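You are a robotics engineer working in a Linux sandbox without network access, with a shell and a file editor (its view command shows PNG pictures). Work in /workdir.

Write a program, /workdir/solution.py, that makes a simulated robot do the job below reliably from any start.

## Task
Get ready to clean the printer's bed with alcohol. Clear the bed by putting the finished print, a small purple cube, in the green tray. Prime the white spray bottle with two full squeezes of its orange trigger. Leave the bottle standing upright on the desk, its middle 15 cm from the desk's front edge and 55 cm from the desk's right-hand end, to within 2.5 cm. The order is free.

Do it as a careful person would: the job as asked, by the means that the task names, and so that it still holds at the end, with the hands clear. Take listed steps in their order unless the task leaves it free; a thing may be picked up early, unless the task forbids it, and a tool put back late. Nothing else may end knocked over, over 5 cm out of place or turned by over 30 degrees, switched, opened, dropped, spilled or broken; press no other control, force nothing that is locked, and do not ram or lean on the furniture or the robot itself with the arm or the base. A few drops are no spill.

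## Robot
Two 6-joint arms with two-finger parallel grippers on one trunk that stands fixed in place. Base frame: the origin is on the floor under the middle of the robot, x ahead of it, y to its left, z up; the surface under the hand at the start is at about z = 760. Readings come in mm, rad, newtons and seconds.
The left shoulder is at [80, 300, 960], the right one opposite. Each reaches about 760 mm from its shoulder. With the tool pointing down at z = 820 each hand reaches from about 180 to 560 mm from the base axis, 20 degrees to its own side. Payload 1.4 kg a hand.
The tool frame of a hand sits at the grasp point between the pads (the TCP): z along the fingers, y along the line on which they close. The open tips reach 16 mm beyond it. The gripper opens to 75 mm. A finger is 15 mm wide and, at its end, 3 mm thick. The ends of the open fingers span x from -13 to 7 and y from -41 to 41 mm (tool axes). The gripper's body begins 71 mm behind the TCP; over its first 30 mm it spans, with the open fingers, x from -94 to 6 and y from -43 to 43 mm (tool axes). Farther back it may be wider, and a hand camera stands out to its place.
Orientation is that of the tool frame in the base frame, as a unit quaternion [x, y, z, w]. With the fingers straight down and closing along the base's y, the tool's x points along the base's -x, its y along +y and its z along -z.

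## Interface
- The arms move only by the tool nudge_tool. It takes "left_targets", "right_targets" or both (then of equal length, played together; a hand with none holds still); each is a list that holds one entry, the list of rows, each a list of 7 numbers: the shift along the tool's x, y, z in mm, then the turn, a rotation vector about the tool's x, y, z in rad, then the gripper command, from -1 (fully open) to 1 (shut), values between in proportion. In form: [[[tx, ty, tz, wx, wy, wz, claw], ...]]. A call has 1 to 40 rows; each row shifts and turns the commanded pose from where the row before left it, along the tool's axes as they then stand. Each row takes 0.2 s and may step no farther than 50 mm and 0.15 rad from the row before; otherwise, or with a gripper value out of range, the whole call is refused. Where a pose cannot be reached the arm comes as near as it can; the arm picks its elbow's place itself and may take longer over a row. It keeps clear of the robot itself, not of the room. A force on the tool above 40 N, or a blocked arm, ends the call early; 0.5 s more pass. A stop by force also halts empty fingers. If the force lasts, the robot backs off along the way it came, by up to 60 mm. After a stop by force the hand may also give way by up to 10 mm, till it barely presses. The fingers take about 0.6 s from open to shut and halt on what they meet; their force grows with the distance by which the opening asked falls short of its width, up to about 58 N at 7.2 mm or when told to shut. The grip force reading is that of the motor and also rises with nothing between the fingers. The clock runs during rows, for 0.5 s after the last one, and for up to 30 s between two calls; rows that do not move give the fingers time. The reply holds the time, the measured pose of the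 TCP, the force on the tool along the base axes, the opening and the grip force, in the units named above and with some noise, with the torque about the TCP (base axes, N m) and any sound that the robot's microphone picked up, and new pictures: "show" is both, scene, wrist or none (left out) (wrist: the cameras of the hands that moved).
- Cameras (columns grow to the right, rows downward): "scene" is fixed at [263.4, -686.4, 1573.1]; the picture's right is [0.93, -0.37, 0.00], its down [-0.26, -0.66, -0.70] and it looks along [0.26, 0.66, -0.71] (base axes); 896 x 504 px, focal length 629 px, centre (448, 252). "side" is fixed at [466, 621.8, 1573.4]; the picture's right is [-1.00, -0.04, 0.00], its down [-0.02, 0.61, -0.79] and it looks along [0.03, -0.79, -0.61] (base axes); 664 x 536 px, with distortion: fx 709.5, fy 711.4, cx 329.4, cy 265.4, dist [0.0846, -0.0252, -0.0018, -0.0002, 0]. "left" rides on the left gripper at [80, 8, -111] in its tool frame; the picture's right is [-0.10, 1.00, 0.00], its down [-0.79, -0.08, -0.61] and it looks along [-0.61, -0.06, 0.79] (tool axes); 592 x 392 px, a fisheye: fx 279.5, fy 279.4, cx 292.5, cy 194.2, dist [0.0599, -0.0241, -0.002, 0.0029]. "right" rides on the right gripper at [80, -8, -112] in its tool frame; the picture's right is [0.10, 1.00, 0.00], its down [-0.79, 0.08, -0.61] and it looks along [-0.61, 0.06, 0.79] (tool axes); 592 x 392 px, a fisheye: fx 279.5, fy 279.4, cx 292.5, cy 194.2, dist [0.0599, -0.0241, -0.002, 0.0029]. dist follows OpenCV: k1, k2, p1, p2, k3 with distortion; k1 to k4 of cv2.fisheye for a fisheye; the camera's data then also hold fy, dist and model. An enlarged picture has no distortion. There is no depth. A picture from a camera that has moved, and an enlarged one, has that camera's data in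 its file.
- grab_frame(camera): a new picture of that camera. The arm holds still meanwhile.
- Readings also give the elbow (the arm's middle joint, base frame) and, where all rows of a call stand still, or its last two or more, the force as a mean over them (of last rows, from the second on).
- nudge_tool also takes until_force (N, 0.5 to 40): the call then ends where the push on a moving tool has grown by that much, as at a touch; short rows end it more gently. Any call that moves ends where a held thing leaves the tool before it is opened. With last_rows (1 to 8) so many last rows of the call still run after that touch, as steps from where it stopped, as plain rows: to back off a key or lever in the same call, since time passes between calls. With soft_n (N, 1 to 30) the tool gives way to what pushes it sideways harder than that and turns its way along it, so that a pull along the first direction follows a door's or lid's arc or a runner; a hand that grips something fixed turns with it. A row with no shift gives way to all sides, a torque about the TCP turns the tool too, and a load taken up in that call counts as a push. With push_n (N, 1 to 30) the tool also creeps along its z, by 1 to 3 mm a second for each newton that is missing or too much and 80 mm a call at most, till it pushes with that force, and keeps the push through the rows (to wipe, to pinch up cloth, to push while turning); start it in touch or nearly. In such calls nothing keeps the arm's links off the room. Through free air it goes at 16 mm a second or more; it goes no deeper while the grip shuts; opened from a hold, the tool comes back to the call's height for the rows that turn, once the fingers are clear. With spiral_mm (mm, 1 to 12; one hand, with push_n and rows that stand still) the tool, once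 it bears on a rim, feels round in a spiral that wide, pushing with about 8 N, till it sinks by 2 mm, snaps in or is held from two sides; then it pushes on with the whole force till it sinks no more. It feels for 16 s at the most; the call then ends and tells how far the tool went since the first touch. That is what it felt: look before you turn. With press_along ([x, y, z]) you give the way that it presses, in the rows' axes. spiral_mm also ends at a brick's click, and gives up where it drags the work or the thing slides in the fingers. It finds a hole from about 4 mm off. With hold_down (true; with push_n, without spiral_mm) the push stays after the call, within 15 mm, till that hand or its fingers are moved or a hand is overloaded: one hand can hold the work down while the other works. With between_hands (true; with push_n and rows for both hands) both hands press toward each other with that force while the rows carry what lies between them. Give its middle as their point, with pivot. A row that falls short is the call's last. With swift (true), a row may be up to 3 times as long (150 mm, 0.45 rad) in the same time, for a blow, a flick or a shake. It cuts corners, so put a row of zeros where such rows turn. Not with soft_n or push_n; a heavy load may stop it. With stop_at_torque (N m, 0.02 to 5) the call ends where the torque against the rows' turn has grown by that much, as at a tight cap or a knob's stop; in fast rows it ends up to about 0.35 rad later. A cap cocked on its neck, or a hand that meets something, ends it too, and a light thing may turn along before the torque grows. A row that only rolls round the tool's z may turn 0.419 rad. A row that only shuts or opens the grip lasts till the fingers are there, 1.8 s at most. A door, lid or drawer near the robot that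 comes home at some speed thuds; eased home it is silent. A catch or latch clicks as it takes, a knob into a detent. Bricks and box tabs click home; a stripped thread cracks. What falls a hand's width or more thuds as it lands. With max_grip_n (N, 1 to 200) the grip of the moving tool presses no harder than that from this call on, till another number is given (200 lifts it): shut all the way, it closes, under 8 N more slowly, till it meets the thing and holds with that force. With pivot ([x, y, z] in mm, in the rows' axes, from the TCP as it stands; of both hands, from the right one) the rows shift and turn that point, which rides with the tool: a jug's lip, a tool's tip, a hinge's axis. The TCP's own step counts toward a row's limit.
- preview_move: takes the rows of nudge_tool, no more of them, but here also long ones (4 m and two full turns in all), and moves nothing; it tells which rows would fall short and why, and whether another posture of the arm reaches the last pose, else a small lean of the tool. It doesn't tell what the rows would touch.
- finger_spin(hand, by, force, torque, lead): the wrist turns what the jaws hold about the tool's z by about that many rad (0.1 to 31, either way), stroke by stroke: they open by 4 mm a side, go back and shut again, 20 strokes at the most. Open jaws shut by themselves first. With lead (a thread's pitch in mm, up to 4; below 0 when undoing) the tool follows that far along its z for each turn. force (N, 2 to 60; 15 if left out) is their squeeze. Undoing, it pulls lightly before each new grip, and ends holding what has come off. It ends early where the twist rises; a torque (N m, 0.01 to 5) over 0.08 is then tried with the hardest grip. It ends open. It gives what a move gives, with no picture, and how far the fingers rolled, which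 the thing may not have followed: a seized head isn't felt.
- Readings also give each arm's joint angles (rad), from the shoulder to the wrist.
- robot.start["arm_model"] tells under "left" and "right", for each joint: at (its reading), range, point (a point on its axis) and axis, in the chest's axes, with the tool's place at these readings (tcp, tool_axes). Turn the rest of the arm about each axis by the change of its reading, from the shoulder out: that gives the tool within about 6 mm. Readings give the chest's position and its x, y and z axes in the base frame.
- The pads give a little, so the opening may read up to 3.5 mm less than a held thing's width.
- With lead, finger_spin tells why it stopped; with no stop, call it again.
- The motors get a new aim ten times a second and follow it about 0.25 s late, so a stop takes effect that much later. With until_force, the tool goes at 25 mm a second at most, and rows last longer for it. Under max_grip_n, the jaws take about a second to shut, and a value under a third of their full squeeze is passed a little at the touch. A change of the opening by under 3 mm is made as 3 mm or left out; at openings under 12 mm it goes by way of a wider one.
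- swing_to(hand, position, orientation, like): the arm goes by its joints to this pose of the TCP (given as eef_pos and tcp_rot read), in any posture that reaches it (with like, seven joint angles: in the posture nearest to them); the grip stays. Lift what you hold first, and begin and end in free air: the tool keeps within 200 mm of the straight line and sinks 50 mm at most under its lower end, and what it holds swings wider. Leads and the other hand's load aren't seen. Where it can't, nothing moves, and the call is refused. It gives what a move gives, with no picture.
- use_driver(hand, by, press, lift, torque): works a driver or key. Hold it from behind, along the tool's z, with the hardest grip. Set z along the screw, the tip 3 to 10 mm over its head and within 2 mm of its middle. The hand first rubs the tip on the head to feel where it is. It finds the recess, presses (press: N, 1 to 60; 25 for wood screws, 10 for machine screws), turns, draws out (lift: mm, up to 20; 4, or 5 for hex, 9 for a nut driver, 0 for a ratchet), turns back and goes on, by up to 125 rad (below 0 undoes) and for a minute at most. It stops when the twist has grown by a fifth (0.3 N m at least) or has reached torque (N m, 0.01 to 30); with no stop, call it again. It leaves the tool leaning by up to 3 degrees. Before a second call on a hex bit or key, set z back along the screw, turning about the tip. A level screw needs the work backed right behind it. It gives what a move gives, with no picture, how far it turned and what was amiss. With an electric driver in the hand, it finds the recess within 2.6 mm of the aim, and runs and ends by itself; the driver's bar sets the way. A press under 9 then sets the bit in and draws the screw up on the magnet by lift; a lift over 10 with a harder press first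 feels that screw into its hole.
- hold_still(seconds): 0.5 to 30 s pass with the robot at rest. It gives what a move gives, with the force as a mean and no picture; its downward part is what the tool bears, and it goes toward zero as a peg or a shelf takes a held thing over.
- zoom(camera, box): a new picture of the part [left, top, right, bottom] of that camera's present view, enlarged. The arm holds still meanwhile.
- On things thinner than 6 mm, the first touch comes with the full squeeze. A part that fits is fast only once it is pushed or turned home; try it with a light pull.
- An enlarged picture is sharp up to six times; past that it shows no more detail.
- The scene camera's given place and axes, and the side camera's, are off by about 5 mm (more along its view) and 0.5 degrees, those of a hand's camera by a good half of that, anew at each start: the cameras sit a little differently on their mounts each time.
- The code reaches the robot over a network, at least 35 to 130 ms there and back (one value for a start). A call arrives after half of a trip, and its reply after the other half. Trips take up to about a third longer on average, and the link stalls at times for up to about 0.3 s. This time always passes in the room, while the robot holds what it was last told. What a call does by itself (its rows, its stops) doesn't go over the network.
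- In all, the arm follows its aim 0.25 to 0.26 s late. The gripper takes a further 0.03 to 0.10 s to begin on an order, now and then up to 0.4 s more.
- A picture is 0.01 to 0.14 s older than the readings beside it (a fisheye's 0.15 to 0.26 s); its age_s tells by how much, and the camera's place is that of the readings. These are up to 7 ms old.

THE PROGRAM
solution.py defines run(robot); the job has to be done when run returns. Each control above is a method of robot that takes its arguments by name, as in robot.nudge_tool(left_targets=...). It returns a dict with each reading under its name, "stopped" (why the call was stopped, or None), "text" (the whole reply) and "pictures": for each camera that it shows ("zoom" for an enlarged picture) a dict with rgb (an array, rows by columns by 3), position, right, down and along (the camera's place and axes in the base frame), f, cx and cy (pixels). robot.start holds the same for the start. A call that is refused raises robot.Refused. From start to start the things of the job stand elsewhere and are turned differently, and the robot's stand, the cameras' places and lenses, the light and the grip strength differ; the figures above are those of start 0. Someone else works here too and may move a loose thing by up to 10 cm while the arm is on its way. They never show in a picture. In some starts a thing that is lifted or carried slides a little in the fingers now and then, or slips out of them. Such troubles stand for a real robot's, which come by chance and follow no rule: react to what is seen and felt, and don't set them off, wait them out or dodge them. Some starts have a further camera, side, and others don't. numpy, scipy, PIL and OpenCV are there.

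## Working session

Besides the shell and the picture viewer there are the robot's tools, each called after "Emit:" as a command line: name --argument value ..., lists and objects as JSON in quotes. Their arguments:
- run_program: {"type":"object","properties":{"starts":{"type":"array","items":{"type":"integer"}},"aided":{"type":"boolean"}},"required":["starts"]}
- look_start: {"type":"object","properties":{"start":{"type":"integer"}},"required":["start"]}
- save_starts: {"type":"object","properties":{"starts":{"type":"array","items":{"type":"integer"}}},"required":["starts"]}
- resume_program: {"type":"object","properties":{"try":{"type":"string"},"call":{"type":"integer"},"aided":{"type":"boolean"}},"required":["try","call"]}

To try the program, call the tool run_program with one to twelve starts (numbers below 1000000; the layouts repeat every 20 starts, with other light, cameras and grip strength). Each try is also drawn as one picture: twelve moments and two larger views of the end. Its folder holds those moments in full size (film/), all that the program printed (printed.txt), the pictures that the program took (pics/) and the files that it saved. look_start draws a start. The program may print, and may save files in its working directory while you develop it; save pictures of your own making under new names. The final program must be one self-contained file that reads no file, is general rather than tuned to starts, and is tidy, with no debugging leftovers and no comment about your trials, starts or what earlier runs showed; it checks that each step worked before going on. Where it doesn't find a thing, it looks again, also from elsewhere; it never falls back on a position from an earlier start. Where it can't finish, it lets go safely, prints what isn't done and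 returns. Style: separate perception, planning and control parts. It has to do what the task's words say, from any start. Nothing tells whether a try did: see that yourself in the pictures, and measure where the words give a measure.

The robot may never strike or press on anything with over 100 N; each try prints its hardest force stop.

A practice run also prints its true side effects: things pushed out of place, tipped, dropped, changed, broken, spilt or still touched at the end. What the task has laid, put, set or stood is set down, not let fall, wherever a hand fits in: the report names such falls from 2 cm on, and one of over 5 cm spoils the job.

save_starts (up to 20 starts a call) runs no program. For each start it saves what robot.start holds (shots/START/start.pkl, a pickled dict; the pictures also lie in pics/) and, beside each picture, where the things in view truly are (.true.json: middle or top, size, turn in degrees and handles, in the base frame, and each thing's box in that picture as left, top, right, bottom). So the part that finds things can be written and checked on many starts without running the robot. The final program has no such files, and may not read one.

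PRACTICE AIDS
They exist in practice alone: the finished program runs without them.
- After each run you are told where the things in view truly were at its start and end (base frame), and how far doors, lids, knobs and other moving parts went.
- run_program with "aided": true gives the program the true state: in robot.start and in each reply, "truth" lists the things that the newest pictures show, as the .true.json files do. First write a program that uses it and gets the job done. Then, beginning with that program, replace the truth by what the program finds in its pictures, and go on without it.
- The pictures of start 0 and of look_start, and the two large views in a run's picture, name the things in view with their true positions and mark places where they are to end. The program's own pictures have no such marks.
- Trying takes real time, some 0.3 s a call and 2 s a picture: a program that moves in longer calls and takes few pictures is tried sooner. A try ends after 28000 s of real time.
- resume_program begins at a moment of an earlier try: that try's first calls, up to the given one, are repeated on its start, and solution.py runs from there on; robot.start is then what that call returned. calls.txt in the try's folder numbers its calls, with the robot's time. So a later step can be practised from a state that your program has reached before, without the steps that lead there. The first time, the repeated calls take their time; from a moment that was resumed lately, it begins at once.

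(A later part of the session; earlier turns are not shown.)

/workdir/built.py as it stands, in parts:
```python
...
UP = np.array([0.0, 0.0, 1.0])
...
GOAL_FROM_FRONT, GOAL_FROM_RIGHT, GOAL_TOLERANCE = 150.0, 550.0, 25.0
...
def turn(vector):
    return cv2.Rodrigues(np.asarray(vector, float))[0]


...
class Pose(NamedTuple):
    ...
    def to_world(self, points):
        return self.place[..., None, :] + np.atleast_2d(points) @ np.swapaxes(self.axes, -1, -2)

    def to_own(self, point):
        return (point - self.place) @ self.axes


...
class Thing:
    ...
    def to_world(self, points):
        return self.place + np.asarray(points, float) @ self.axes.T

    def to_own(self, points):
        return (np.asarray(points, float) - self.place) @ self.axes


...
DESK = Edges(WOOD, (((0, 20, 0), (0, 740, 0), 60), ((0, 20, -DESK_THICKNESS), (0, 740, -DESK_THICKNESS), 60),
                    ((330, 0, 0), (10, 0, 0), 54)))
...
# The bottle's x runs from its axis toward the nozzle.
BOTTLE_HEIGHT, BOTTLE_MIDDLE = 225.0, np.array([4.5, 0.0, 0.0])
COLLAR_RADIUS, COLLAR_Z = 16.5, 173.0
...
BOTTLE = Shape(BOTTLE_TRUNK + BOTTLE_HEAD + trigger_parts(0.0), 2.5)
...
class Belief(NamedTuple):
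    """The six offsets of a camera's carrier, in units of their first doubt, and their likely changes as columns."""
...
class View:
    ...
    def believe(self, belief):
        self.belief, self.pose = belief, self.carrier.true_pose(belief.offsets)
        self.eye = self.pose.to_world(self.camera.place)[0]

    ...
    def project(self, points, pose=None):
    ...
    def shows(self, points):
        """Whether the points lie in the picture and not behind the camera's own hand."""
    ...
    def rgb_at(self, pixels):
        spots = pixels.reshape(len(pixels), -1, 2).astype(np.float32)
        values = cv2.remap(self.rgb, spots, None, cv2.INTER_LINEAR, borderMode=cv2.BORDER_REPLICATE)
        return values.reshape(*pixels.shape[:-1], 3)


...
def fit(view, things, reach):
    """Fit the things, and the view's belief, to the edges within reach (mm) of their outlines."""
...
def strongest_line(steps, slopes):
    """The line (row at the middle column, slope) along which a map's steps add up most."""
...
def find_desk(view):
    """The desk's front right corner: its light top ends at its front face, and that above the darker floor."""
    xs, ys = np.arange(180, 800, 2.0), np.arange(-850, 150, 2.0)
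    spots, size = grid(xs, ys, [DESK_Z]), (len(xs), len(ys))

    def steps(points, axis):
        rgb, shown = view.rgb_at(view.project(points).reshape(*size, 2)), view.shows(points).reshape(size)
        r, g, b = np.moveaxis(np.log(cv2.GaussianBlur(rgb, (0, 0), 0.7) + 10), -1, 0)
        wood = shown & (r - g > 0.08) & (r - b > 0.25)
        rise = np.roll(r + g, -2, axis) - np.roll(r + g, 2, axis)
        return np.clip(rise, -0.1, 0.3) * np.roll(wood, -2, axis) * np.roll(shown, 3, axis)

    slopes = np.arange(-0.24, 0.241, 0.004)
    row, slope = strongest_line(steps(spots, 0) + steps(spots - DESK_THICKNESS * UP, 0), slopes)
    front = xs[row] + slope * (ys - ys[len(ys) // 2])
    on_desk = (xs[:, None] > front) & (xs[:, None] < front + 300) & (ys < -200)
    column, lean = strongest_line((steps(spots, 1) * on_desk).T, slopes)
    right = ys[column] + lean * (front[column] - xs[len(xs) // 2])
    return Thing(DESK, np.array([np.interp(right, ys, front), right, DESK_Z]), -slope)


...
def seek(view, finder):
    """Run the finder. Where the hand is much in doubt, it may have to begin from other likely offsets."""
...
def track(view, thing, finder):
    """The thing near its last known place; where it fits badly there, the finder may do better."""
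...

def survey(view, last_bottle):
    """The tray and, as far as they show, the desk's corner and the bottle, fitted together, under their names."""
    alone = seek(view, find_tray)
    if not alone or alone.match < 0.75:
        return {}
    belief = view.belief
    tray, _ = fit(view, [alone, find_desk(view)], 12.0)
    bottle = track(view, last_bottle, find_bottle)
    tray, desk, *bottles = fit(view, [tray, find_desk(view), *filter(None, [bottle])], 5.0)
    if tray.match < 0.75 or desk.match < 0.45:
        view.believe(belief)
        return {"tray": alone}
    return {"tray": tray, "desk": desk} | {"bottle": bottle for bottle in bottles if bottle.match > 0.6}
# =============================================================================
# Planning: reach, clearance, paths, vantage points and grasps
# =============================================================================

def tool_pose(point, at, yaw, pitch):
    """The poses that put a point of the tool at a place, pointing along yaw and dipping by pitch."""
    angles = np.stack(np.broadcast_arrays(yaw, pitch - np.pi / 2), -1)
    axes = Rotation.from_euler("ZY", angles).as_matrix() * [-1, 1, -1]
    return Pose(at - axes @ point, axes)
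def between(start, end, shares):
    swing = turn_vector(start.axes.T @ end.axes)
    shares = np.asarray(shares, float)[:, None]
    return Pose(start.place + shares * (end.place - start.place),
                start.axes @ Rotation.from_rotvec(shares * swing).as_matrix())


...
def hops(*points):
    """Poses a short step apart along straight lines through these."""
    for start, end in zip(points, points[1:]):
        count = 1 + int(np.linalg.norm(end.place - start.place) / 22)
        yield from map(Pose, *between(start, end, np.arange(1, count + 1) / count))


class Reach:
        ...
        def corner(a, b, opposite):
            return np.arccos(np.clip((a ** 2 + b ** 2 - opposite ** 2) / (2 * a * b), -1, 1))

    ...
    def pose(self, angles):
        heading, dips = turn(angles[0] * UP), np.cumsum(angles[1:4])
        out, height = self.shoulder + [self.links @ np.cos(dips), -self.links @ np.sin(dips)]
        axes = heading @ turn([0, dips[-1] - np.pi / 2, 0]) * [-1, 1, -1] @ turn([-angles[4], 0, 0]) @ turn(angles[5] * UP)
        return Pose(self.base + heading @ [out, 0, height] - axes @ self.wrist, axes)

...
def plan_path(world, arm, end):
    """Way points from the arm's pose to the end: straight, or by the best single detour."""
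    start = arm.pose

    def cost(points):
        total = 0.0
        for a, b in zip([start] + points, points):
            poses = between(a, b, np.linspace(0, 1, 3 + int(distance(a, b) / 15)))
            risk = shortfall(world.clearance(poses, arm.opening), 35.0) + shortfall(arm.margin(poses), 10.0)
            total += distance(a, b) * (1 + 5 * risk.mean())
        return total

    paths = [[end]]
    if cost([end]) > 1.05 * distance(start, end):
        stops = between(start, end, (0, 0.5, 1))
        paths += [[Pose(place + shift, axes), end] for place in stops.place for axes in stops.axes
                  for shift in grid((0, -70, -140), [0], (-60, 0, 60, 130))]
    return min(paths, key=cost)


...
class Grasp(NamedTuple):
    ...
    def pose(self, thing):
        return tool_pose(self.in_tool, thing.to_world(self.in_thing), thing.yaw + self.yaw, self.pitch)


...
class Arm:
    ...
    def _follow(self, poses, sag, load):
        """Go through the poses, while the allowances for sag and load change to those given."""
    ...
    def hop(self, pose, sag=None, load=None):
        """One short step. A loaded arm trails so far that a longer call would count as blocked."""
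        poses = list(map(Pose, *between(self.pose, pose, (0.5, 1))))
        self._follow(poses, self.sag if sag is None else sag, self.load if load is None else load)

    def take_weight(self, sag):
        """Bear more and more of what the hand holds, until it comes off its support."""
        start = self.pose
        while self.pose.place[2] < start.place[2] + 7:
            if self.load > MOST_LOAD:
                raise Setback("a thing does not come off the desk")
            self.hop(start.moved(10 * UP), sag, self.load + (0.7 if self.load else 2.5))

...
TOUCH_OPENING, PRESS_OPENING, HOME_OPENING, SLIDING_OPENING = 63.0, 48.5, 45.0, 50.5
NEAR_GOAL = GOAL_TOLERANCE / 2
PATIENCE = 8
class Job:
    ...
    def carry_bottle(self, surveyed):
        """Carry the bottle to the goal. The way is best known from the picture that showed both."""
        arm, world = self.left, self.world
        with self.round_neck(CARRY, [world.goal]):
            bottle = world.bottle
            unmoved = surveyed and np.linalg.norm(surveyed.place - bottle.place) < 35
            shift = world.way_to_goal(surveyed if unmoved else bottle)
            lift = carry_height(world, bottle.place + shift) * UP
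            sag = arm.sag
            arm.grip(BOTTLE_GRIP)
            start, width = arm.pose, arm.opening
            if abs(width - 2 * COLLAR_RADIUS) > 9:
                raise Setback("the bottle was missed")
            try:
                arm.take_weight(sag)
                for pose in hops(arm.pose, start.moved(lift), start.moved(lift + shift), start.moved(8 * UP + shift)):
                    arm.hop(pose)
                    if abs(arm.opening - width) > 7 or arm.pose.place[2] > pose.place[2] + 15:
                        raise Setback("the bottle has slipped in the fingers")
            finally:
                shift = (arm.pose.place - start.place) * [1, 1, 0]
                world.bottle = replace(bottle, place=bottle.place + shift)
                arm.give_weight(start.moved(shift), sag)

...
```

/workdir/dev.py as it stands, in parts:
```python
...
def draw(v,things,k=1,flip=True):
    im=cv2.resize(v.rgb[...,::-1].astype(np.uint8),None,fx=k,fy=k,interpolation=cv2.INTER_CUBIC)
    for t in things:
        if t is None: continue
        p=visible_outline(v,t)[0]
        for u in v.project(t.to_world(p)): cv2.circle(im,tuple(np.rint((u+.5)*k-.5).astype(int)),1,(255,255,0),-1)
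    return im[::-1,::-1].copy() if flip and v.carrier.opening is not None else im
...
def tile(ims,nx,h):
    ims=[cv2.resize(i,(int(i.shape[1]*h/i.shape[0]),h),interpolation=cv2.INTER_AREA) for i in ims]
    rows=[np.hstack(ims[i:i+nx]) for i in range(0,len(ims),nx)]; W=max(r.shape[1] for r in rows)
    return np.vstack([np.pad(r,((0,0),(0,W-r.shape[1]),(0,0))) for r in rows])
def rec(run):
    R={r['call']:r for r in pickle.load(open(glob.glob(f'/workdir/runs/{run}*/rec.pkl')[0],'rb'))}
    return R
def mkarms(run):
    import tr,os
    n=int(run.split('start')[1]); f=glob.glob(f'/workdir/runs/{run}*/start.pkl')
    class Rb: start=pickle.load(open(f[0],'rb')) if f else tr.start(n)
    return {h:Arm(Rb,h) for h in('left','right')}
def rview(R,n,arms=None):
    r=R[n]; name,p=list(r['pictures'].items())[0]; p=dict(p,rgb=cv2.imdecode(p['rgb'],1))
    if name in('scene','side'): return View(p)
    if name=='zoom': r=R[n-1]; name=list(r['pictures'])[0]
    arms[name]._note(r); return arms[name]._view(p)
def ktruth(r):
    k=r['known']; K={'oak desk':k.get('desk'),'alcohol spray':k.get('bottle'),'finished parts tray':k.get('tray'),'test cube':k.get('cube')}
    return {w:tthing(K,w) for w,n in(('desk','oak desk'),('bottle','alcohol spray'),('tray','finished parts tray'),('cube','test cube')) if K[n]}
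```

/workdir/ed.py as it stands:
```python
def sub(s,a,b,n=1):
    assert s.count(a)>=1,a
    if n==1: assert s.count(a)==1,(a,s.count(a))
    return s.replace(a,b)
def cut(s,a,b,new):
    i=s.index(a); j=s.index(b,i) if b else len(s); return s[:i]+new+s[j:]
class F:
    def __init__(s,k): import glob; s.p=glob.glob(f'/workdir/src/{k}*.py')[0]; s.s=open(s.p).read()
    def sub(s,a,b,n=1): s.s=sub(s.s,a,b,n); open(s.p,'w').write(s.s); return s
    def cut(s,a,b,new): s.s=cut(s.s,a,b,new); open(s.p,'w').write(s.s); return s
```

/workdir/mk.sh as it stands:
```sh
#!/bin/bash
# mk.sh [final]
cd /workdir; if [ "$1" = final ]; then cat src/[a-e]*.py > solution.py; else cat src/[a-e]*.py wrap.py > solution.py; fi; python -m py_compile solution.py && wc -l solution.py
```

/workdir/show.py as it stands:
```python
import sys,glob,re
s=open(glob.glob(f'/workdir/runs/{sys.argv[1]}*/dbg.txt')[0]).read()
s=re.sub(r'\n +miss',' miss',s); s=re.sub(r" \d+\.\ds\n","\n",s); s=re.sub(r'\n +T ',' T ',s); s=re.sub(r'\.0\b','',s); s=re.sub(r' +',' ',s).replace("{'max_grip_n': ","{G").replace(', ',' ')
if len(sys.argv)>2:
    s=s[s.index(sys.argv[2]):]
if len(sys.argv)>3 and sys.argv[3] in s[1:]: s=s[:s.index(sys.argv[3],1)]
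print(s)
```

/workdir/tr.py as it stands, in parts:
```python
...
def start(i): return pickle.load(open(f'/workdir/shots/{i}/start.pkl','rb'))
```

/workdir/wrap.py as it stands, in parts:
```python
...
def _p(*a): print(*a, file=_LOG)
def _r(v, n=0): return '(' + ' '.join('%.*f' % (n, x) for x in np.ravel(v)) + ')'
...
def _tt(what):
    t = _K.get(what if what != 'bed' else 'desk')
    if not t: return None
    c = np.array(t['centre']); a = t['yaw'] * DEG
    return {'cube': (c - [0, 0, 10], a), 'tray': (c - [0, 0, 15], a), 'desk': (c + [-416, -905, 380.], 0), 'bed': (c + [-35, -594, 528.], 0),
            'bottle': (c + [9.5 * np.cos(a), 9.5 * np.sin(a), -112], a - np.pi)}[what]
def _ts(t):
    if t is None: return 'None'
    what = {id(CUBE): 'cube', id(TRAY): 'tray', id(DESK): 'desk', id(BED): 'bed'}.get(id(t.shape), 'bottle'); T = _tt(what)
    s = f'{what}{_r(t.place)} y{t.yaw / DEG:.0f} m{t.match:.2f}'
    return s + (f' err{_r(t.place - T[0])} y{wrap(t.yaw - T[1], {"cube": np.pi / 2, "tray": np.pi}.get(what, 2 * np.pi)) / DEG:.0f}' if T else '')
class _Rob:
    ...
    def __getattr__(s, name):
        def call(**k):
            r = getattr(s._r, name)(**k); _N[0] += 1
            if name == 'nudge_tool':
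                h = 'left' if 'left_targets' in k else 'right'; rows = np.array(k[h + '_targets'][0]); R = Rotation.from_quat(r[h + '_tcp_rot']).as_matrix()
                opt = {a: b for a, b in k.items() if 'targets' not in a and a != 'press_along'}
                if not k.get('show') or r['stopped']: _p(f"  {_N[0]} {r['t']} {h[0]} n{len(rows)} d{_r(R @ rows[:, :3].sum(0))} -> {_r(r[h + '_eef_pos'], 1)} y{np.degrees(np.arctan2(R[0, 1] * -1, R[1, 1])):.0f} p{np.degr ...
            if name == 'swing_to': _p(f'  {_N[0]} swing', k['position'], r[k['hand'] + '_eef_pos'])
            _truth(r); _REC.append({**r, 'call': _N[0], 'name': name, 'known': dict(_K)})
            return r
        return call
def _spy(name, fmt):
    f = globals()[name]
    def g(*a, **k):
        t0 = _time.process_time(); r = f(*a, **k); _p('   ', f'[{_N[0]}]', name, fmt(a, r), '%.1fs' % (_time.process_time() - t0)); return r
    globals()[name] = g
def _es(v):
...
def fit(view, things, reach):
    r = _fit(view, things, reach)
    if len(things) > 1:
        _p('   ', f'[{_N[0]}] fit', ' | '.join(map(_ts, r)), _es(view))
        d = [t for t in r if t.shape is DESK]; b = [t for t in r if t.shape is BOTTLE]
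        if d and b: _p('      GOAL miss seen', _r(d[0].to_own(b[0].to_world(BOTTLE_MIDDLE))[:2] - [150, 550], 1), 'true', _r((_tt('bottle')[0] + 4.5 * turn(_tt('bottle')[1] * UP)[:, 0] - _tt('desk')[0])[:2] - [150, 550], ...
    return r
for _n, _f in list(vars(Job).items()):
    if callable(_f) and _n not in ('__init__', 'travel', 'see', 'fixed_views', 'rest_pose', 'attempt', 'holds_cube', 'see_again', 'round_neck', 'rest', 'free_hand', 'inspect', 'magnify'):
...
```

```bash
cd /workdir; for d in runs/01[2-8]_start*; do echo -n "$d "; grep GOAL $d/dbg.txt | python -c "
import sys,re,numpy as np
v=[list(map(float,re.findall(r'-?\d+\.\d',l))) for l in sys.stdin]; v=np.array([x for x in v if len(x)==4]).reshape(-1,4)
print(' '.join('(%.0f %.0f)'%tuple(e) for e in v[:,:2]-v[:,2:]))"; done; python show.py 018_start7 | grep "fit tray" | cut -c1-220; python -c "
from dev import *
ims=[cv2.imread(glob.glob(f'shots/{n}/pics/*scene.png')[0]) for n in (7,0,2,18,19,12,107,3,5)]
cv2.imwrite('v.png',tile(ims,3,330))"
```

```text
runs/012_start1 (18 -1) (17 -2) (17 -0)
runs/012_start3 (12 7) (13 10) (12 9) (13 8) (12 8) (12 7)
runs/012_start4 (19 12) (15 9) (12 9) (14 8) (15 8)
runs/013_start10 (8 -4) (0 -3) (1 -8) (1 -7) (3 -10) (3 -9)
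runs/013_start5 (1 0) (1 0) (1 1) (0 1) (4 1) (4 2)
runs/013_start6 (-0 -2) (-1 -2) (-1 -2) (-1 -2) (3 1) (3 2)
runs/013_start7 (2 -6) (2 -5) (3 -8) (3 -7) (2 -13) (2 -13)
runs/013_start8 (14 -4) (4 -1) (6 -3) (6 -2) (4 -4) (4 -2)
runs/013_start9 (5 6) (5 7) (3 4) (3 4) (6 2) (6 3)
runs/014_start11 (11 -8) (7 -7) (-236 367) (8 -7) (8 -6) (-248 -2) (-231 334) (8 -7) (-239 355) (8 -8) (7 -6) (-248 -4) (-242 355) (10 -3) (-248 -4) (7 -2) (4 1) (3 -4)
runs/014_start13 (4 2) (5 3) (3 1) (3 -0)
runs/014_start7 (2 -5)
runs/014_start8 (4 -1) (5 -2) (6 -3) (3 -4)
runs/015_start8 
runs/016_start8 
runs/017_start11 (5 3) (4 2) (3 -7)
runs/017_start14 (5 4) (4 5) (4 1)
runs/017_start15 (3 -3) (2 -0) (3 -6)
runs/017_start16 (5 5) (2 3) (3 1)
runs/017_start17 (8 -4) (6 -2) (5 -2) (4 -4)
runs/017_start7 (3 -11) (3 -7) (3 -12)
runs/018_start0 (10 3) (6 1) (4 1) (5 2) (4 0) (4 1) (5 2) (5 2) (5 2)
runs/018_start12 (21 1) (5 4) (3 0)
runs/018_start18 (3 -7) (2 -2) (4 -6)
runs/018_start19 (7 1) (7 2) (3 -6)
runs/018_start2 (3 6) (-0 1) (3 1)
runs/018_start7 (3 -9) (-0 -8) (0 -12)
 [4] fit tray(522 -212 760) y158 m0.98 err(2 -7 -0) y0 | desk(333 -571 760) y0 m0.90 err(3 -11 0) y0 E(-0 -2.8 -3.6)(3 0 3)
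 [4] fit tray(521 -202 760) y159 m0.90 err(1 3 -0) y1 | desk(330 -547 760) y-0 m0.87 err(0 13 -0) y-0 | bottle(491 100 760) y271 m0.87 err(5 4 0) y1 E(1.5 -3 -3.1)(2 2 0)
 [64] fit tray(526 -206 760) y158 m0.99 err(6 -1 -0) y-0 | desk(337 -562 760) y-0 m0.90 err(7 -2 0) y-0 E(-0 -2.7 -3.4)(8 3 4)
 [64] fit tray(525 -200 760) y158 m0.95 err(5 5 -0) y0 | desk(336 -547 760) y-0 m0.89 err(6 13 -0) y-0 | bottle(486 91 760) y257 m0.94 err(6 4 0) y-0 E(1 -3.1 -3)(7 4 -1)
 [97] fit tray(527 -205 760) y158 m0.99 err(7 -0 -0) y-0 | desk(337 -560 760) y0 m0.90 err(7 0 0) y0 E(0.2 -2.8 -3.3)(8 4 3)
 [97] fit tray(526 -197 760) y158 m0.96 err(6 8 -0) y0 | desk(336 -541 760) y-0 m0.90 err(6 19 -0) y-0 | bottle(481 23 760) y257 m0.89 err(7 7 0) y1 E(1.5 -3.3 -2.9)(7 4 -2)
```

View /workdir/v.png

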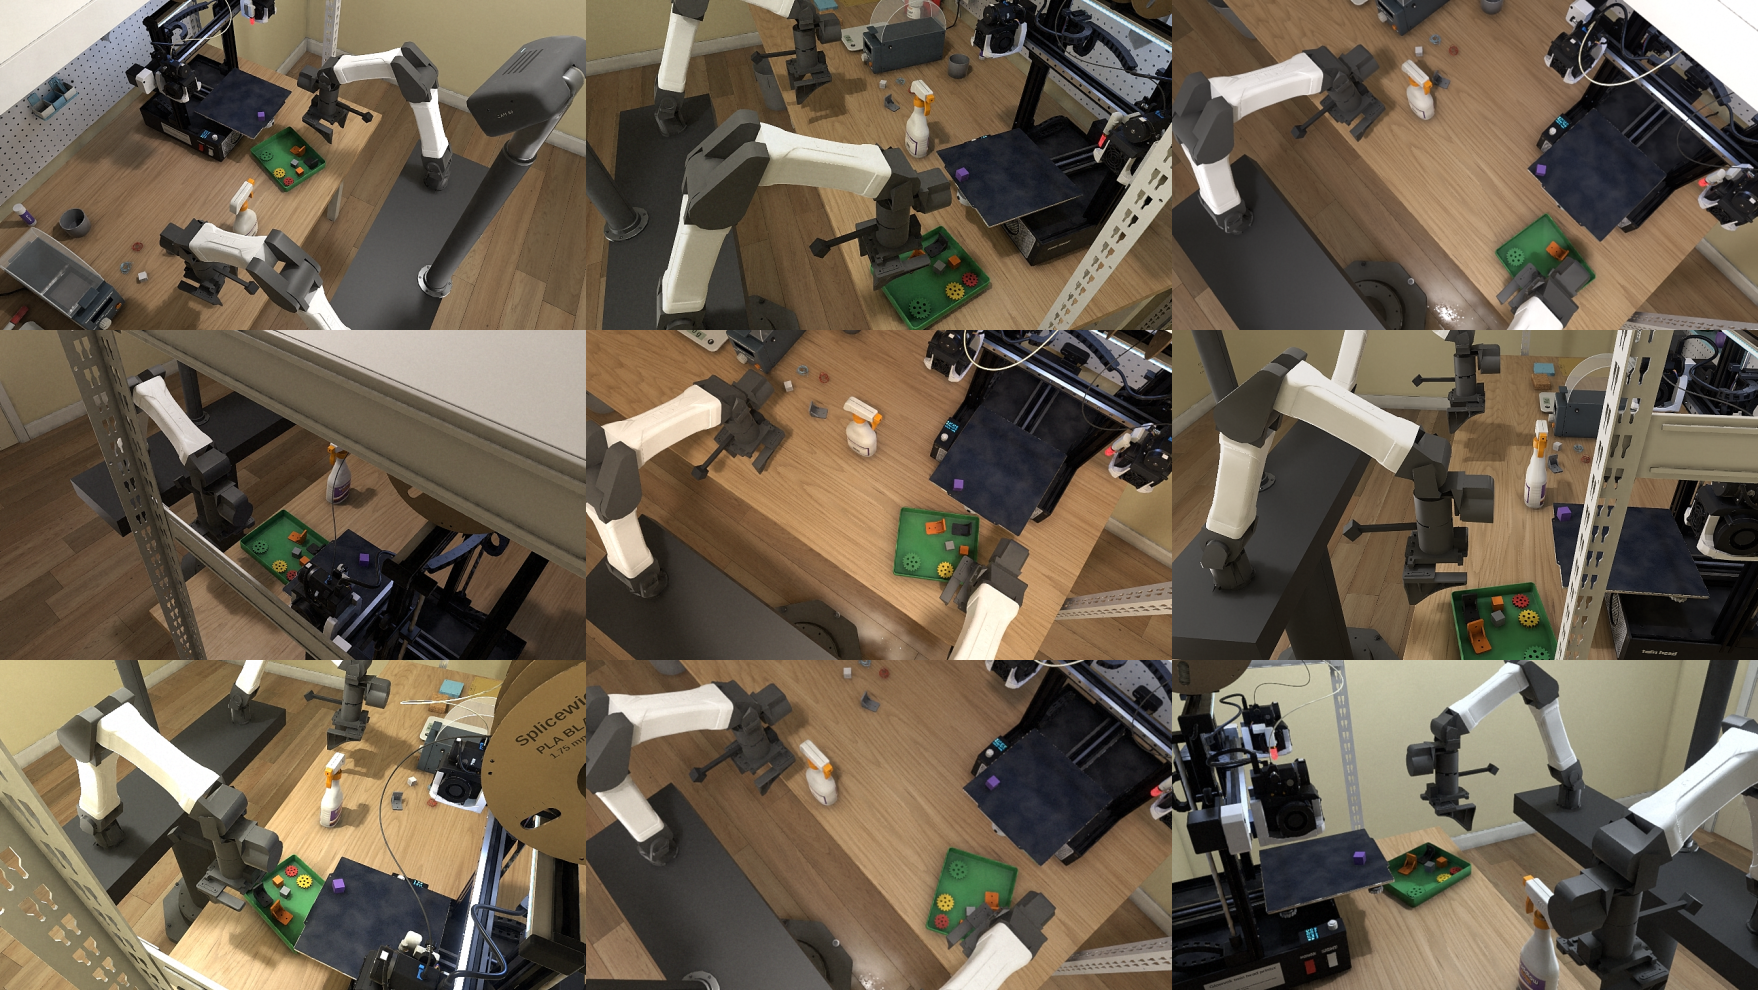

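```bash
cd /workdir && cat > t40.py <<'EOF'
from dev import *
import re,built
def surveys():
    for d in sorted(glob.glob('runs/01[3-8]_start*')):
        run=d.split('/')[1]; txt=open(d+'/dbg.txt').read()
        ns=[int(n) for n in re.findall(r'\[(\d+)\] fit tray[^\n]*bottle[^\n]*\n +GOAL',txt)]
        if not ns: continue
        R=rec(run); arms=mkarms(run)
        for n in sorted({ns[0],ns[-1]}):
            try: T=ktruth(R[n]); v=rview(R,n,arms)
            except Exception as e: print(run,n,e); continue
            if len({'desk','tray','bottle'}&set(T))==3 and R[n]['known']['bottle']['tilt']<2: yield run,n,v,T,arms['right'].mount
def gerr(desk,b,T): return (desk.to_own(b.to_world(BOTTLE_MIDDLE))-T['desk'].to_own(T['bottle'].to_world(BOTTLE_MIDDLE)))[:2]
if __name__=='__main__':
  E=[]
  for run,n,v,T,mount in surveys():
    a=seek(v,find_tray)
    if not a: print(run,n,'no tray'); continue
    tray,desk=fit(v,[a,find_desk(v)],12.); tray,desk=fit(v,[tray,desk],5.); bel=v.belief
    v.believe(Belief(bel.offsets,bel.spread*1e-3)); b=track(v,T['bottle'],find_bottle)
    if not b: print(run,n,'no bottle'); continue
    e1=gerr(desk,b,T); z=b.place[2]
    v.believe(bel); t2,d2,b2=fit(v,[tray,desk,b],5.); e2=gerr(d2,b2,T)
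    v.believe(bel); b=track(v,T['bottle'],find_bottle); t3,d3,b3=fit(v,[tray,find_desk(v),b],5.); e3=gerr(d3,b3,T)
    print(run,n,'fixed',e1.round(),'%.2f'%b.match,'joint',e2.round(),'old',e3.round(),'mount',None if mount is None else mount.round(1),'px',v.project(b.place+[0,0,110]).round(),v.project(desk.place).round()); E.append(np.r_[e1,e2,e3])
  E=np.array(E); print(np.median(E,0).round(1),E.std(0).round(1),np.abs(E).max(0).round())
EOF
timeout 570 python t40.py
```

```text
013_start10 4 fixed [9. 3.] 0.85 joint [ 8. -1.] old [ 0. -5.] mount [ 0.6 -1.6 -1.1] px [499. 160.] [58.  6.]
013_start10 87 fixed [2. 3.] 0.91 joint [ 3. -4.] old [  3. -10.] mount [ 0.6 -1.6 -1.1] px [440. 190.] [73. 41.]
013_start5 4 fixed [4. 6.] 0.89 joint [1. 1.] old [1. 0.] mount [ 1.8 -1.5  8.1] px [517. 166.] [68. 48.]
013_start5 88 fixed [5. 3.] 0.84 joint [4. 2.] old [4. 1.] mount [ 1.8 -1.5  8.1] px [443. 192.] [73. 51.]
013_start6 4 fixed [-1. -2.] 0.89 joint [-1. -2.] old [-1. -2.] mount [-1.4 -1.5 -0.8] px [540. 198.] [90. 45.]
013_start6 92 fixed [2. 3.] 0.86 joint [3. 2.] old [3. 1.] mount [-1.4 -1.5 -0.8] px [441. 192.] [79. 32.]
013_start7 4 fixed [3. 4.] 0.87 joint [ 2. -2.] old [ 2. -7.] mount [-3.8  0.7  1.9] px [486. 156.] [34. 23.]
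013_start7 115 fixed [0. 1.] 0.94 joint [ 3. -9.] old [  2. -13.] mount [-3.8  0.7  1.9] px [440. 182.] [59. 50.]
013_start8 4 fixed [14. -0.] 0.97 joint [13. -3.] old [13. -4.] mount [ 2.4  1.7 -2.7] px [425. 263.] [90. 60.]
013_start8 239 fixed [4. 4.] 0.88 joint [ 4. -0.] old [ 4. -4.] mount [ 2.4  1.7 -2.7] px [436. 187.] [70. 41.]
013_start9 4 fixed [-2.  2.] 0.95 joint [4. 6.] old [5. 6.] mount [-2.6  1.5  1.3] px [451. 224.] [57. 70.]
013_start9 103 fixed [1. 2.] 0.92 joint [6. 3.] old [6. 2.] mount [-2.6  1.5  1.3] px [437. 189.] [75. 40.]
014_start11 4 fixed [20. -6.] 0.91 joint [21. -8.] old [11. -8.] mount [-0.8  0.6 -4.3] px [486. 182.] [64. 39.]
014_start11 128 fixed [2. 6.] 0.89 joint [ 3. -0.] old [ 3. -4.] mount [-0.8  0.6 -4.3] px [435. 183.] [71. 46.]
014_start13 4 fixed [1. 1.] 0.94 joint [4. 2.] old [4. 2.] mount [-2.3  0.8  1. ] px [447. 219.] [76. 31.]
014_start13 137 fixed [-0.  0.] 0.85 joint [3. 1.] old [ 3. -1.] mount [-2.3  0.8  1. ] px [438. 190.] [74. 40.]
014_start7 4 fixed [3. 3.] 0.87 joint [ 3. -1.] old [ 2. -5.] mount [-3.8  0.7  1.9] px [486. 155.] [35. 24.]
014_start8 4 fixed [2. 8.] 0.97 joint [2. 0.] old [ 3. -1.] mount [ 2.4  1.7 -2.7] px [424. 264.] [86. 61.]
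014_start8 121 fixed [3. 4.] 0.86 joint [ 4. -1.] old [ 4. -3.] mount [ 2.4  1.7 -2.7] px [438. 184.] [64. 45.]
017_start11 4 fixed [4. 5.] 0.91 joint [4. 4.] old [5. 3.] mount [-0.8  0.6 -4.3] px [475. 207.] [61. 47.]
017_start11 92 fixed [2. 6.] 0.89 joint [ 4. -2.] old [ 3. -7.] mount [-0.8  0.6 -4.3] px [436. 182.] [68. 49.]
017_start14 4 fixed [0. 2.] 0.94 joint [5. 5.] old [5. 4.] mount [-0.9 -1.5 -2.4] px [458. 233.] [95. 64.]
017_start14 107 fixed [6. 7.] 0.84 joint [5. 4.] old [5. 1.] mount [-0.9 -1.5 -2.4] px [433. 192.] [73. 49.]
017_start15 4 fixed [-2. -5.] 0.94 joint [ 3. -2.] old [ 3. -3.] mount [ 0.3  0.8 -3. ] px [466. 212.] [76. 97.]
017_start15 109 fixed [0. 3.] 0.91 joint [ 3. -3.] old [ 3. -6.] mount [ 0.3  0.8 -3. ] px [428. 189.] [70. 47.]
017_start16 4 fixed [4. 5.] 0.94 joint [4. 5.] old [5. 5.] mount [-2.   0.1  4.1] px [473. 229.] [64. 48.]
017_start16 99 fixed [3. 3.] 0.86 joint [3. 2.] old [3. 1.] mount [-2.   0.1  4.1] px [438. 188.] [73. 38.]
017_start17 4 fixed [5. 1.] 0.95 joint [ 8. -3.] old [ 8. -4.] mount [2.2 4.9 2.1] px [417. 235.] [ 58. 106.]
017_start17 133 fixed [ 2. -0.] 0.91 joint [ 4. -3.] old [ 4. -4.] mount [2.2 4.9 2.1] px [433. 188.] [62. 51.]
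017_start7 4 fixed [-3.  1.] 0.90 joint [ 2. -7.] old [  3. -11.] mount [-3.8  0.7  1.9] px [470. 190.] [36. 63.]
017_start7 108 fixed [1. 1.] 0.92 joint [ 3. -9.] old [  3. -12.] mount [-3.8  0.7  1.9] px [431. 191.] [59. 46.]
018_start0 4 fixed [8. 2.] 0.98 joint [9. 3.] old [9. 3.] mount [ 0.2  2.1 -3.1] px [411. 251.] [85. 85.]
018_start0 256 fixed [5. 2.] 0.92 joint [5. 2.] old [5. 2.] mount [ 0.2  2.1 -3.1] px [416. 227.] [74. 39.]
018_start12 4 fixed [20.  2.] 0.92 joint [20.  2.] old [20.  2.] mount [-1.2  0.4 -1. ] px [423. 242.] [74. 49.]
018_start12 114 fixed [14.  2.] 0.87 joint [14.  1.] old [3. 0.] mount [-1.2  0.4 -1. ] px [439. 191.] [71. 35.]
018_start18 4 fixed [4. 4.] 0.91 joint [ 3. -3.] old [ 3. -7.] mount [ 3.6  0.2 -5.3] px [473. 191.] [73. 98.]
018_start18 99 fixed [5. 5.] 0.89 joint [ 5. -1.] old [ 4. -6.] mount [ 3.6  0.2 -5.3] px [425. 186.] [64. 43.]
018_start19 4 fixed [7. 3.] 0.95 joint [7. 2.] old [7. 1.] mount [-1.1 -0.7 -1.2] px [432. 231.] [66. 33.]
018_start19 98 fixed [ 2. -0.] 0.89 joint [ 3. -4.] old [ 3. -6.] mount [-1.1 -0.7 -1.2] px [435. 186.] [72. 40.]
018_start2 4 fixed [5. 9.] 0.92 joint [3. 6.] old [3. 5.] mount [ 1.3 -0.7  5. ] px [498. 247.] [82. 79.]
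018_start2 109 fixed [4. 4.] 0.83 joint [3. 2.] old [3. 1.] mount [ 1.3 -0.7  5. ] px [441. 188.] [72. 38.]
018_start7 4 fixed [-3.  1.] 0.90 joint [ 3. -6.] old [ 3. -9.] mount [-3.8  0.7  1.9] px [470. 189.] [37. 61.]
018_start7 97 fixed [-1. -0.] 0.91 joint [ 0. -8.] old [  0. -12.] mount [-3.8  0.7  1.9] px [440. 189.] [60. 44.]
[ 3.   2.6  3.7 -0.5  3.4 -2.5] [5.1 2.9 4.3 3.9 3.6 5. ] [20.  9. 21.  9. 20. 13.]
```

```bash
cd /workdir && cat > t41.py <<'EOF'
from t40 import *
ims=[]
for run,n in (('018_start12',114),('018_start12',4),('014_start11',4),('018_start0',256)):
    R=rec(run); arms=mkarms(run); T=ktruth(R[n]); v=rview(R,n,arms)
    a=seek(v,find_tray); tray,desk=fit(v,[a,find_desk(v)],12.); print(run,n,ts(tray,T['tray']),ts(desk,T['desk']))
    tray,desk=fit(v,[tray,find_desk(v)],5.); print('   ',ts(tray,T['tray']),ts(desk,T['desk']),v.eye-T['desk'].place)
    im=draw(v,[desk],3); raw=draw(v,[],3); ims+= [np.vstack([raw[800:1176,300:1776],im[800:1176,300:1776]])]
cv2.imwrite('v.png',tile(ims,2,500))
EOF
python t41.py
```

```text
018_start12 114 (0,-4,-0 y0 m0.99) (-11,-4,0 y-0 m0.55)
    (0,-4,0 y0 m0.99) (-0,-4,-0 y-0 m0.67) [-148.12661579  310.9225619   340.80539746]
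018_start12 4 (2,-5,-0 y-0 m0.99) (-15,-5,0 y-0 m0.54)
    (3,-4,-0 y0 m0.99) (-14,-4,0 y-0 m0.54) [-208.64681779  305.98613716  319.95274913]
014_start11 4 (6,-8,-0 y-6 m1.00) (24,-12,-0 y0 m0.24)
    (3,-8,-0 y-6 m1.00) (23,-11,0 y-0 m0.25) [-99.48808156 320.21016374 350.70795517]
018_start0 256 (3,2,-0 y-0 m0.99) (3,2,0 y0 m0.90)
    (3,2,-0 y-0 m0.99) (3,2,0 y0 m0.90) [-150.19027259  315.42172347  343.16767845]
```

View /workdir/v.png

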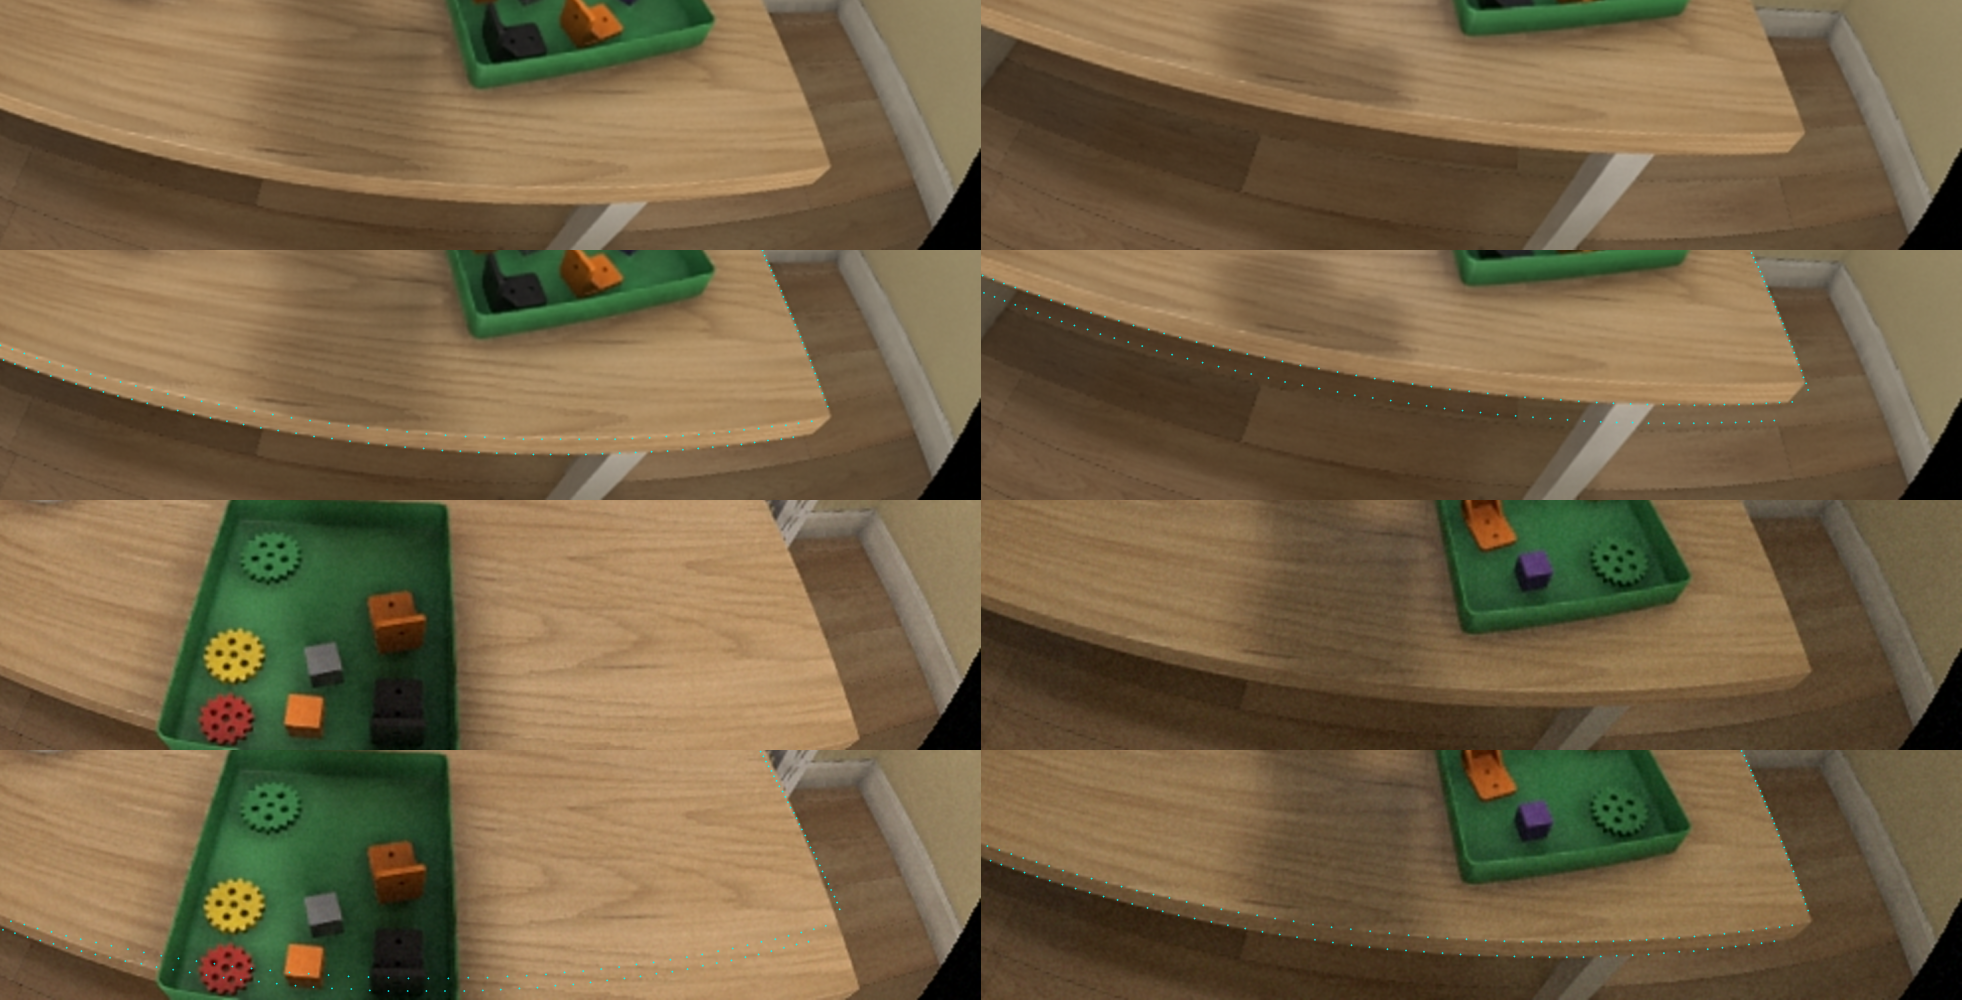

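```bash
cd /workdir && cat > t42.py <<'EOF'
from t40 import *
import pickle
seen=set()
for run,n,v,T,mount in surveys():
    key=run.split('_')[1]
    if n==4 or key in seen: continue
    seen.add(key)
    a=seek(v,find_tray)
    desk=replace(T['desk'],place=T['desk'].place+a.place-T['tray'].place)
    tray,desk=fit(v,[a,desk],5.)
    out=[]
    for dz in 0,-26:
        ys=np.arange(20,700,4.); P=desk.to_world(np.c_[0*ys,ys,0*ys+dz]); P=P[v.shows(P)]
        f=lambda d: np.log(v.rgb_at(v.project(P+[d,0,0]))+10)
        s=f(4)-f(-4); out.append(np.clip(s[:,0]+s[:,1],-.1,.3).mean().round(2)); out.append(np.median(s[:,0]+s[:,1]).round(2))
    print(run,n,ts(desk,T['desk']),ts(tray,T['tray']),out)
EOF
python t42.py
```

```text
013_start10 87 (1,-2,0 y-0 m0.83) (2,-1,-0 y-0 m0.99) [np.float32(0.19), np.float32(0.29), np.float32(0.28), np.float32(0.86)]
013_start5 88 (3,0,-0 y0 m0.78) (3,1,-0 y-1 m1.00) [np.float32(0.21), np.float32(0.3), np.float32(0.28), np.float32(0.82)]
013_start6 92 (7,3,-0 y0 m0.42) (5,5,0 y2 m1.00) [np.float32(0.03), np.float32(-0.02), np.float32(0.22), np.float32(0.32)]
013_start7 115 (5,-1,-0 y0 m0.47) (4,2,0 y2 m0.96) [np.float32(0.15), np.float32(0.23), np.float32(0.19), np.float32(0.39)]
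013_start8 239 (-2,22,0 y0 m0.81) (-1,24,0 y-0 m0.96) [np.float32(0.15), np.float32(0.17), np.float32(0.28), np.float32(0.98)]
013_start9 103 (1,-5,0 y-0 m0.91) (1,-3,-0 y-0 m0.98) [np.float32(0.27), np.float32(0.59), np.float32(0.24), np.float32(0.59)]
014_start11 128 (-2,-5,-0 y-0 m0.55) (2,-4,-0 y-1 m0.96) [np.float32(0.17), np.float32(0.22), np.float32(0.2), np.float32(0.4)]
014_start13 137 (-3,-9,-0 y-0 m0.44) (-3,-8,-0 y-0 m0.97) [np.float32(0.17), np.float32(0.22), np.float32(0.15), np.float32(0.2)]
017_start14 107 (2,-7,-0 y-0 m0.86) (4,-5,-0 y-0 m0.96) [np.float32(0.27), np.float32(0.44), np.float32(0.27), np.float32(0.75)]
017_start15 109 (0,-12,0 y-0 m0.89) (0,-10,-0 y1 m0.98) [np.float32(0.28), np.float32(0.51), np.float32(0.26), np.float32(0.72)]
017_start16 99 (3,-4,-0 y-0 m0.78) (4,-3,-0 y-0 m1.00) [np.float32(0.11), np.float32(0.11), np.float32(0.28), np.float32(1.05)]
017_start17 133 (-3,6,-0 y0 m0.35) (2,7,0 y3 m1.00) [np.float32(0.12), np.float32(0.08), np.float32(0.16), np.float32(0.23)]
018_start0 256 (3,2,0 y0 m0.90) (3,2,-0 y-0 m0.99) [np.float32(0.28), np.float32(0.52), np.float32(0.27), np.float32(0.74)]
018_start12 114 (-4,-5,-0 y-0 m0.40) (-2,-7,-0 y-1 m0.99) [np.float32(0.11), np.float32(0.07), np.float32(0.17), np.float32(0.52)]
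018_start18 99 (3,-0,0 y0 m0.88) (4,2,-0 y-0 m0.95) [np.float32(0.24), np.float32(0.52), np.float32(0.28), np.float32(0.91)]
018_start19 98 (4,-2,0 y-0 m0.89) (5,-3,-0 y-0 m0.98) [np.float32(0.3), np.float32(0.83), np.float32(0.23), np.float32(0.46)]
018_start2 109 (1,1,0 y-0 m0.91) (2,2,-0 y0 m0.96) [np.float32(0.3), np.float32(0.67), np.float32(0.25), np.float32(0.52)]
```

```bash
cd /workdir && cat > e3.py <<'EOF'
from ed import *
a=F('a'); a.sub('np.array([4.5, 0.0, 0.0])','np.array([7.0, 0.0, 0.0])')
b=F('b')
b.sub('strongest_line(steps(spots, 0) + steps(spots - DESK','strongest_line(0.5 * steps(spots, 0) + steps(spots - DESK')
b.sub('''"""The desk's front right corner: its light top ends at its front face, and that above the darker floor."""''',
'''"""The desk's front right corner. Its front face ends above the darker floor, and is mostly darker than its top."""''')
b.cut('def survey(view, last_bottle):',None,'''def survey(view, last_bottle):
    """The tray and, as far as they show, the desk's corner and the bottle, under their names.

    The tray and the desk's edges fix the camera; the small, far bottle must not sway it.
    """
    alone = seek(view, find_tray)
    if not alone or alone.match < 0.75:
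        return {}
    belief, tray = view.belief, alone
    for reach in 12.0, 5.0:
        tray, desk = fit(view, [tray, find_desk(view)], reach)
    if tray.match < 0.75 or desk.match < 0.45:
        view.believe(belief)
        return {"tray": alone}
    belief = view.belief
    view.believe(belief._replace(spread=0.01 * belief.spread))
    bottle = track(view, last_bottle, find_bottle)
    view.believe(belief)
    return {"tray": tray, "desk": desk} | ({"bottle": bottle} if bottle and bottle.match > 0.6 else {})

''')
c=F('c'); c.sub('np.linalg.norm(end.place - start.place) / 22)','np.linalg.norm(end.place - start.place) / 14)')
d=F('d')
d.sub('''        poses = list(map(Pose, *between(self.pose, pose, (0.5, 1))))
        self._follow(poses, self.sag''','''        self._follow([pose], self.sag''')
e=F('e')
e.sub('NEAR_GOAL = GOAL_TOLERANCE / 2','NEAR_GOAL = 0.4 * GOAL_TOLERANCE')
e.sub('''            start, width = arm.pose, arm.opening
            if abs(width - 2 * COLLAR_RADIUS) > 9:''','''            start = arm.pose
            if abs(arm.opening - 2 * COLLAR_RADIUS) > 9:''')
e.sub('''                arm.take_weight(sag)
''','''                arm.take_weight(sag)
                width = arm.opening
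''')
e.sub('abs(arm.opening - width) > 7 or arm.pose.place[2] > pose.place[2] + 15','abs(arm.opening - width) > 2.5 or arm.pose.place[2] > pose.place[2] + 9')
s=open('wrap.py').read()
s=s.replace('''        d = [t for t in r if t.shape is DESK]; b = [t for t in r if t.shape is BOTTLE]
        if d and b: _p('      GOAL miss seen', _r(d[0].to_own(b[0].to_world(BOTTLE_MIDDLE))[:2] - [150, 550], 1), 'true', _r((_tt('bottle')[0] + 4.5 * turn(_tt('bottle')[1] * UP)[:, 0] - _tt('desk')[0])[:2] - [150, 550], 1) if 'bottle' in _K else '')
    return r
''','''    return r
_sv = survey
def survey(view, last):
    r = _sv(view, last)
    if 'bottle' in r: _p(f'    [{_N[0]}] survey', _ts(r['bottle']), 'GOAL miss seen', _r(r['desk'].to_own(r['bottle'].to_world(BOTTLE_MIDDLE))[:2] - [150, 550], 1), 'true', _r((_tt('bottle')[0] + 7 * turn(_tt('bottle')[1] * UP)[:, 0] - _tt('desk')[0])[:2] - [150, 550], 1) if 'bottle' in _K and 'desk' in _K else '')
    return r
''')
open('wrap.py','w').write(s)
EOF
python e3.py && ./mk.sh && cat > t43.py <<'EOF'
from t40 import *
E=[]
for run,n,v,T,mount in surveys():
    f=survey(v,None if n==4 else T['bottle'])
    if 'bottle' not in f: print(run,n,list(f)); continue
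    e=gerr(f['desk'],f['bottle'],T); E.append(e)
    if np.abs(e-3).max()>4 or f['desk'].match<.6: print(run,n,e.round(),'%.2f %.2f'%(f['desk'].match,f['bottle'].match))
E=np.array(E); print(len(E),np.median(E,0).round(1),E.std(0).round(1),np.abs(E).max(0).round())
EOF
timeout 570 python t43.py; grep -h "miss.*L[4-9]" -B0 runs/01[78]*/dbg.txt | awk '{print $4}' | tr -d ')' | sort -n | tail -22 | tr '\n' ' '
```

```text
1681 solution.py
013_start6 4 [-1. -2.] 0.78 0.89
013_start8 4 [14. -0.] 0.71 0.95
013_start9 4 [-2.  2.] 0.90 0.80
014_start11 4 ['tray']
014_start8 4 [2. 8.] 0.55 0.81
017_start14 107 [6. 7.] 0.86 0.82
017_start15 4 [-2. -5.] 0.96 0.83
017_start7 4 [-3.  1.] 0.90 0.75
018_start0 4 [8. 2.] 0.91 0.93
018_start2 4 [6. 9.] 0.92 0.84
018_start7 4 [-3.  1.] 0.90 0.74
42 [2.7 2.8] [3.2 2.6] [14.  9.]
2.0 2.1 2.3 2.3 2.5 2.5 2.9 2.9 2.9 3.4 3.6 3.7 3.7 3.7 4.2 6.6 8.0 8.3 8.5 9.1 16.5 24.5 
```

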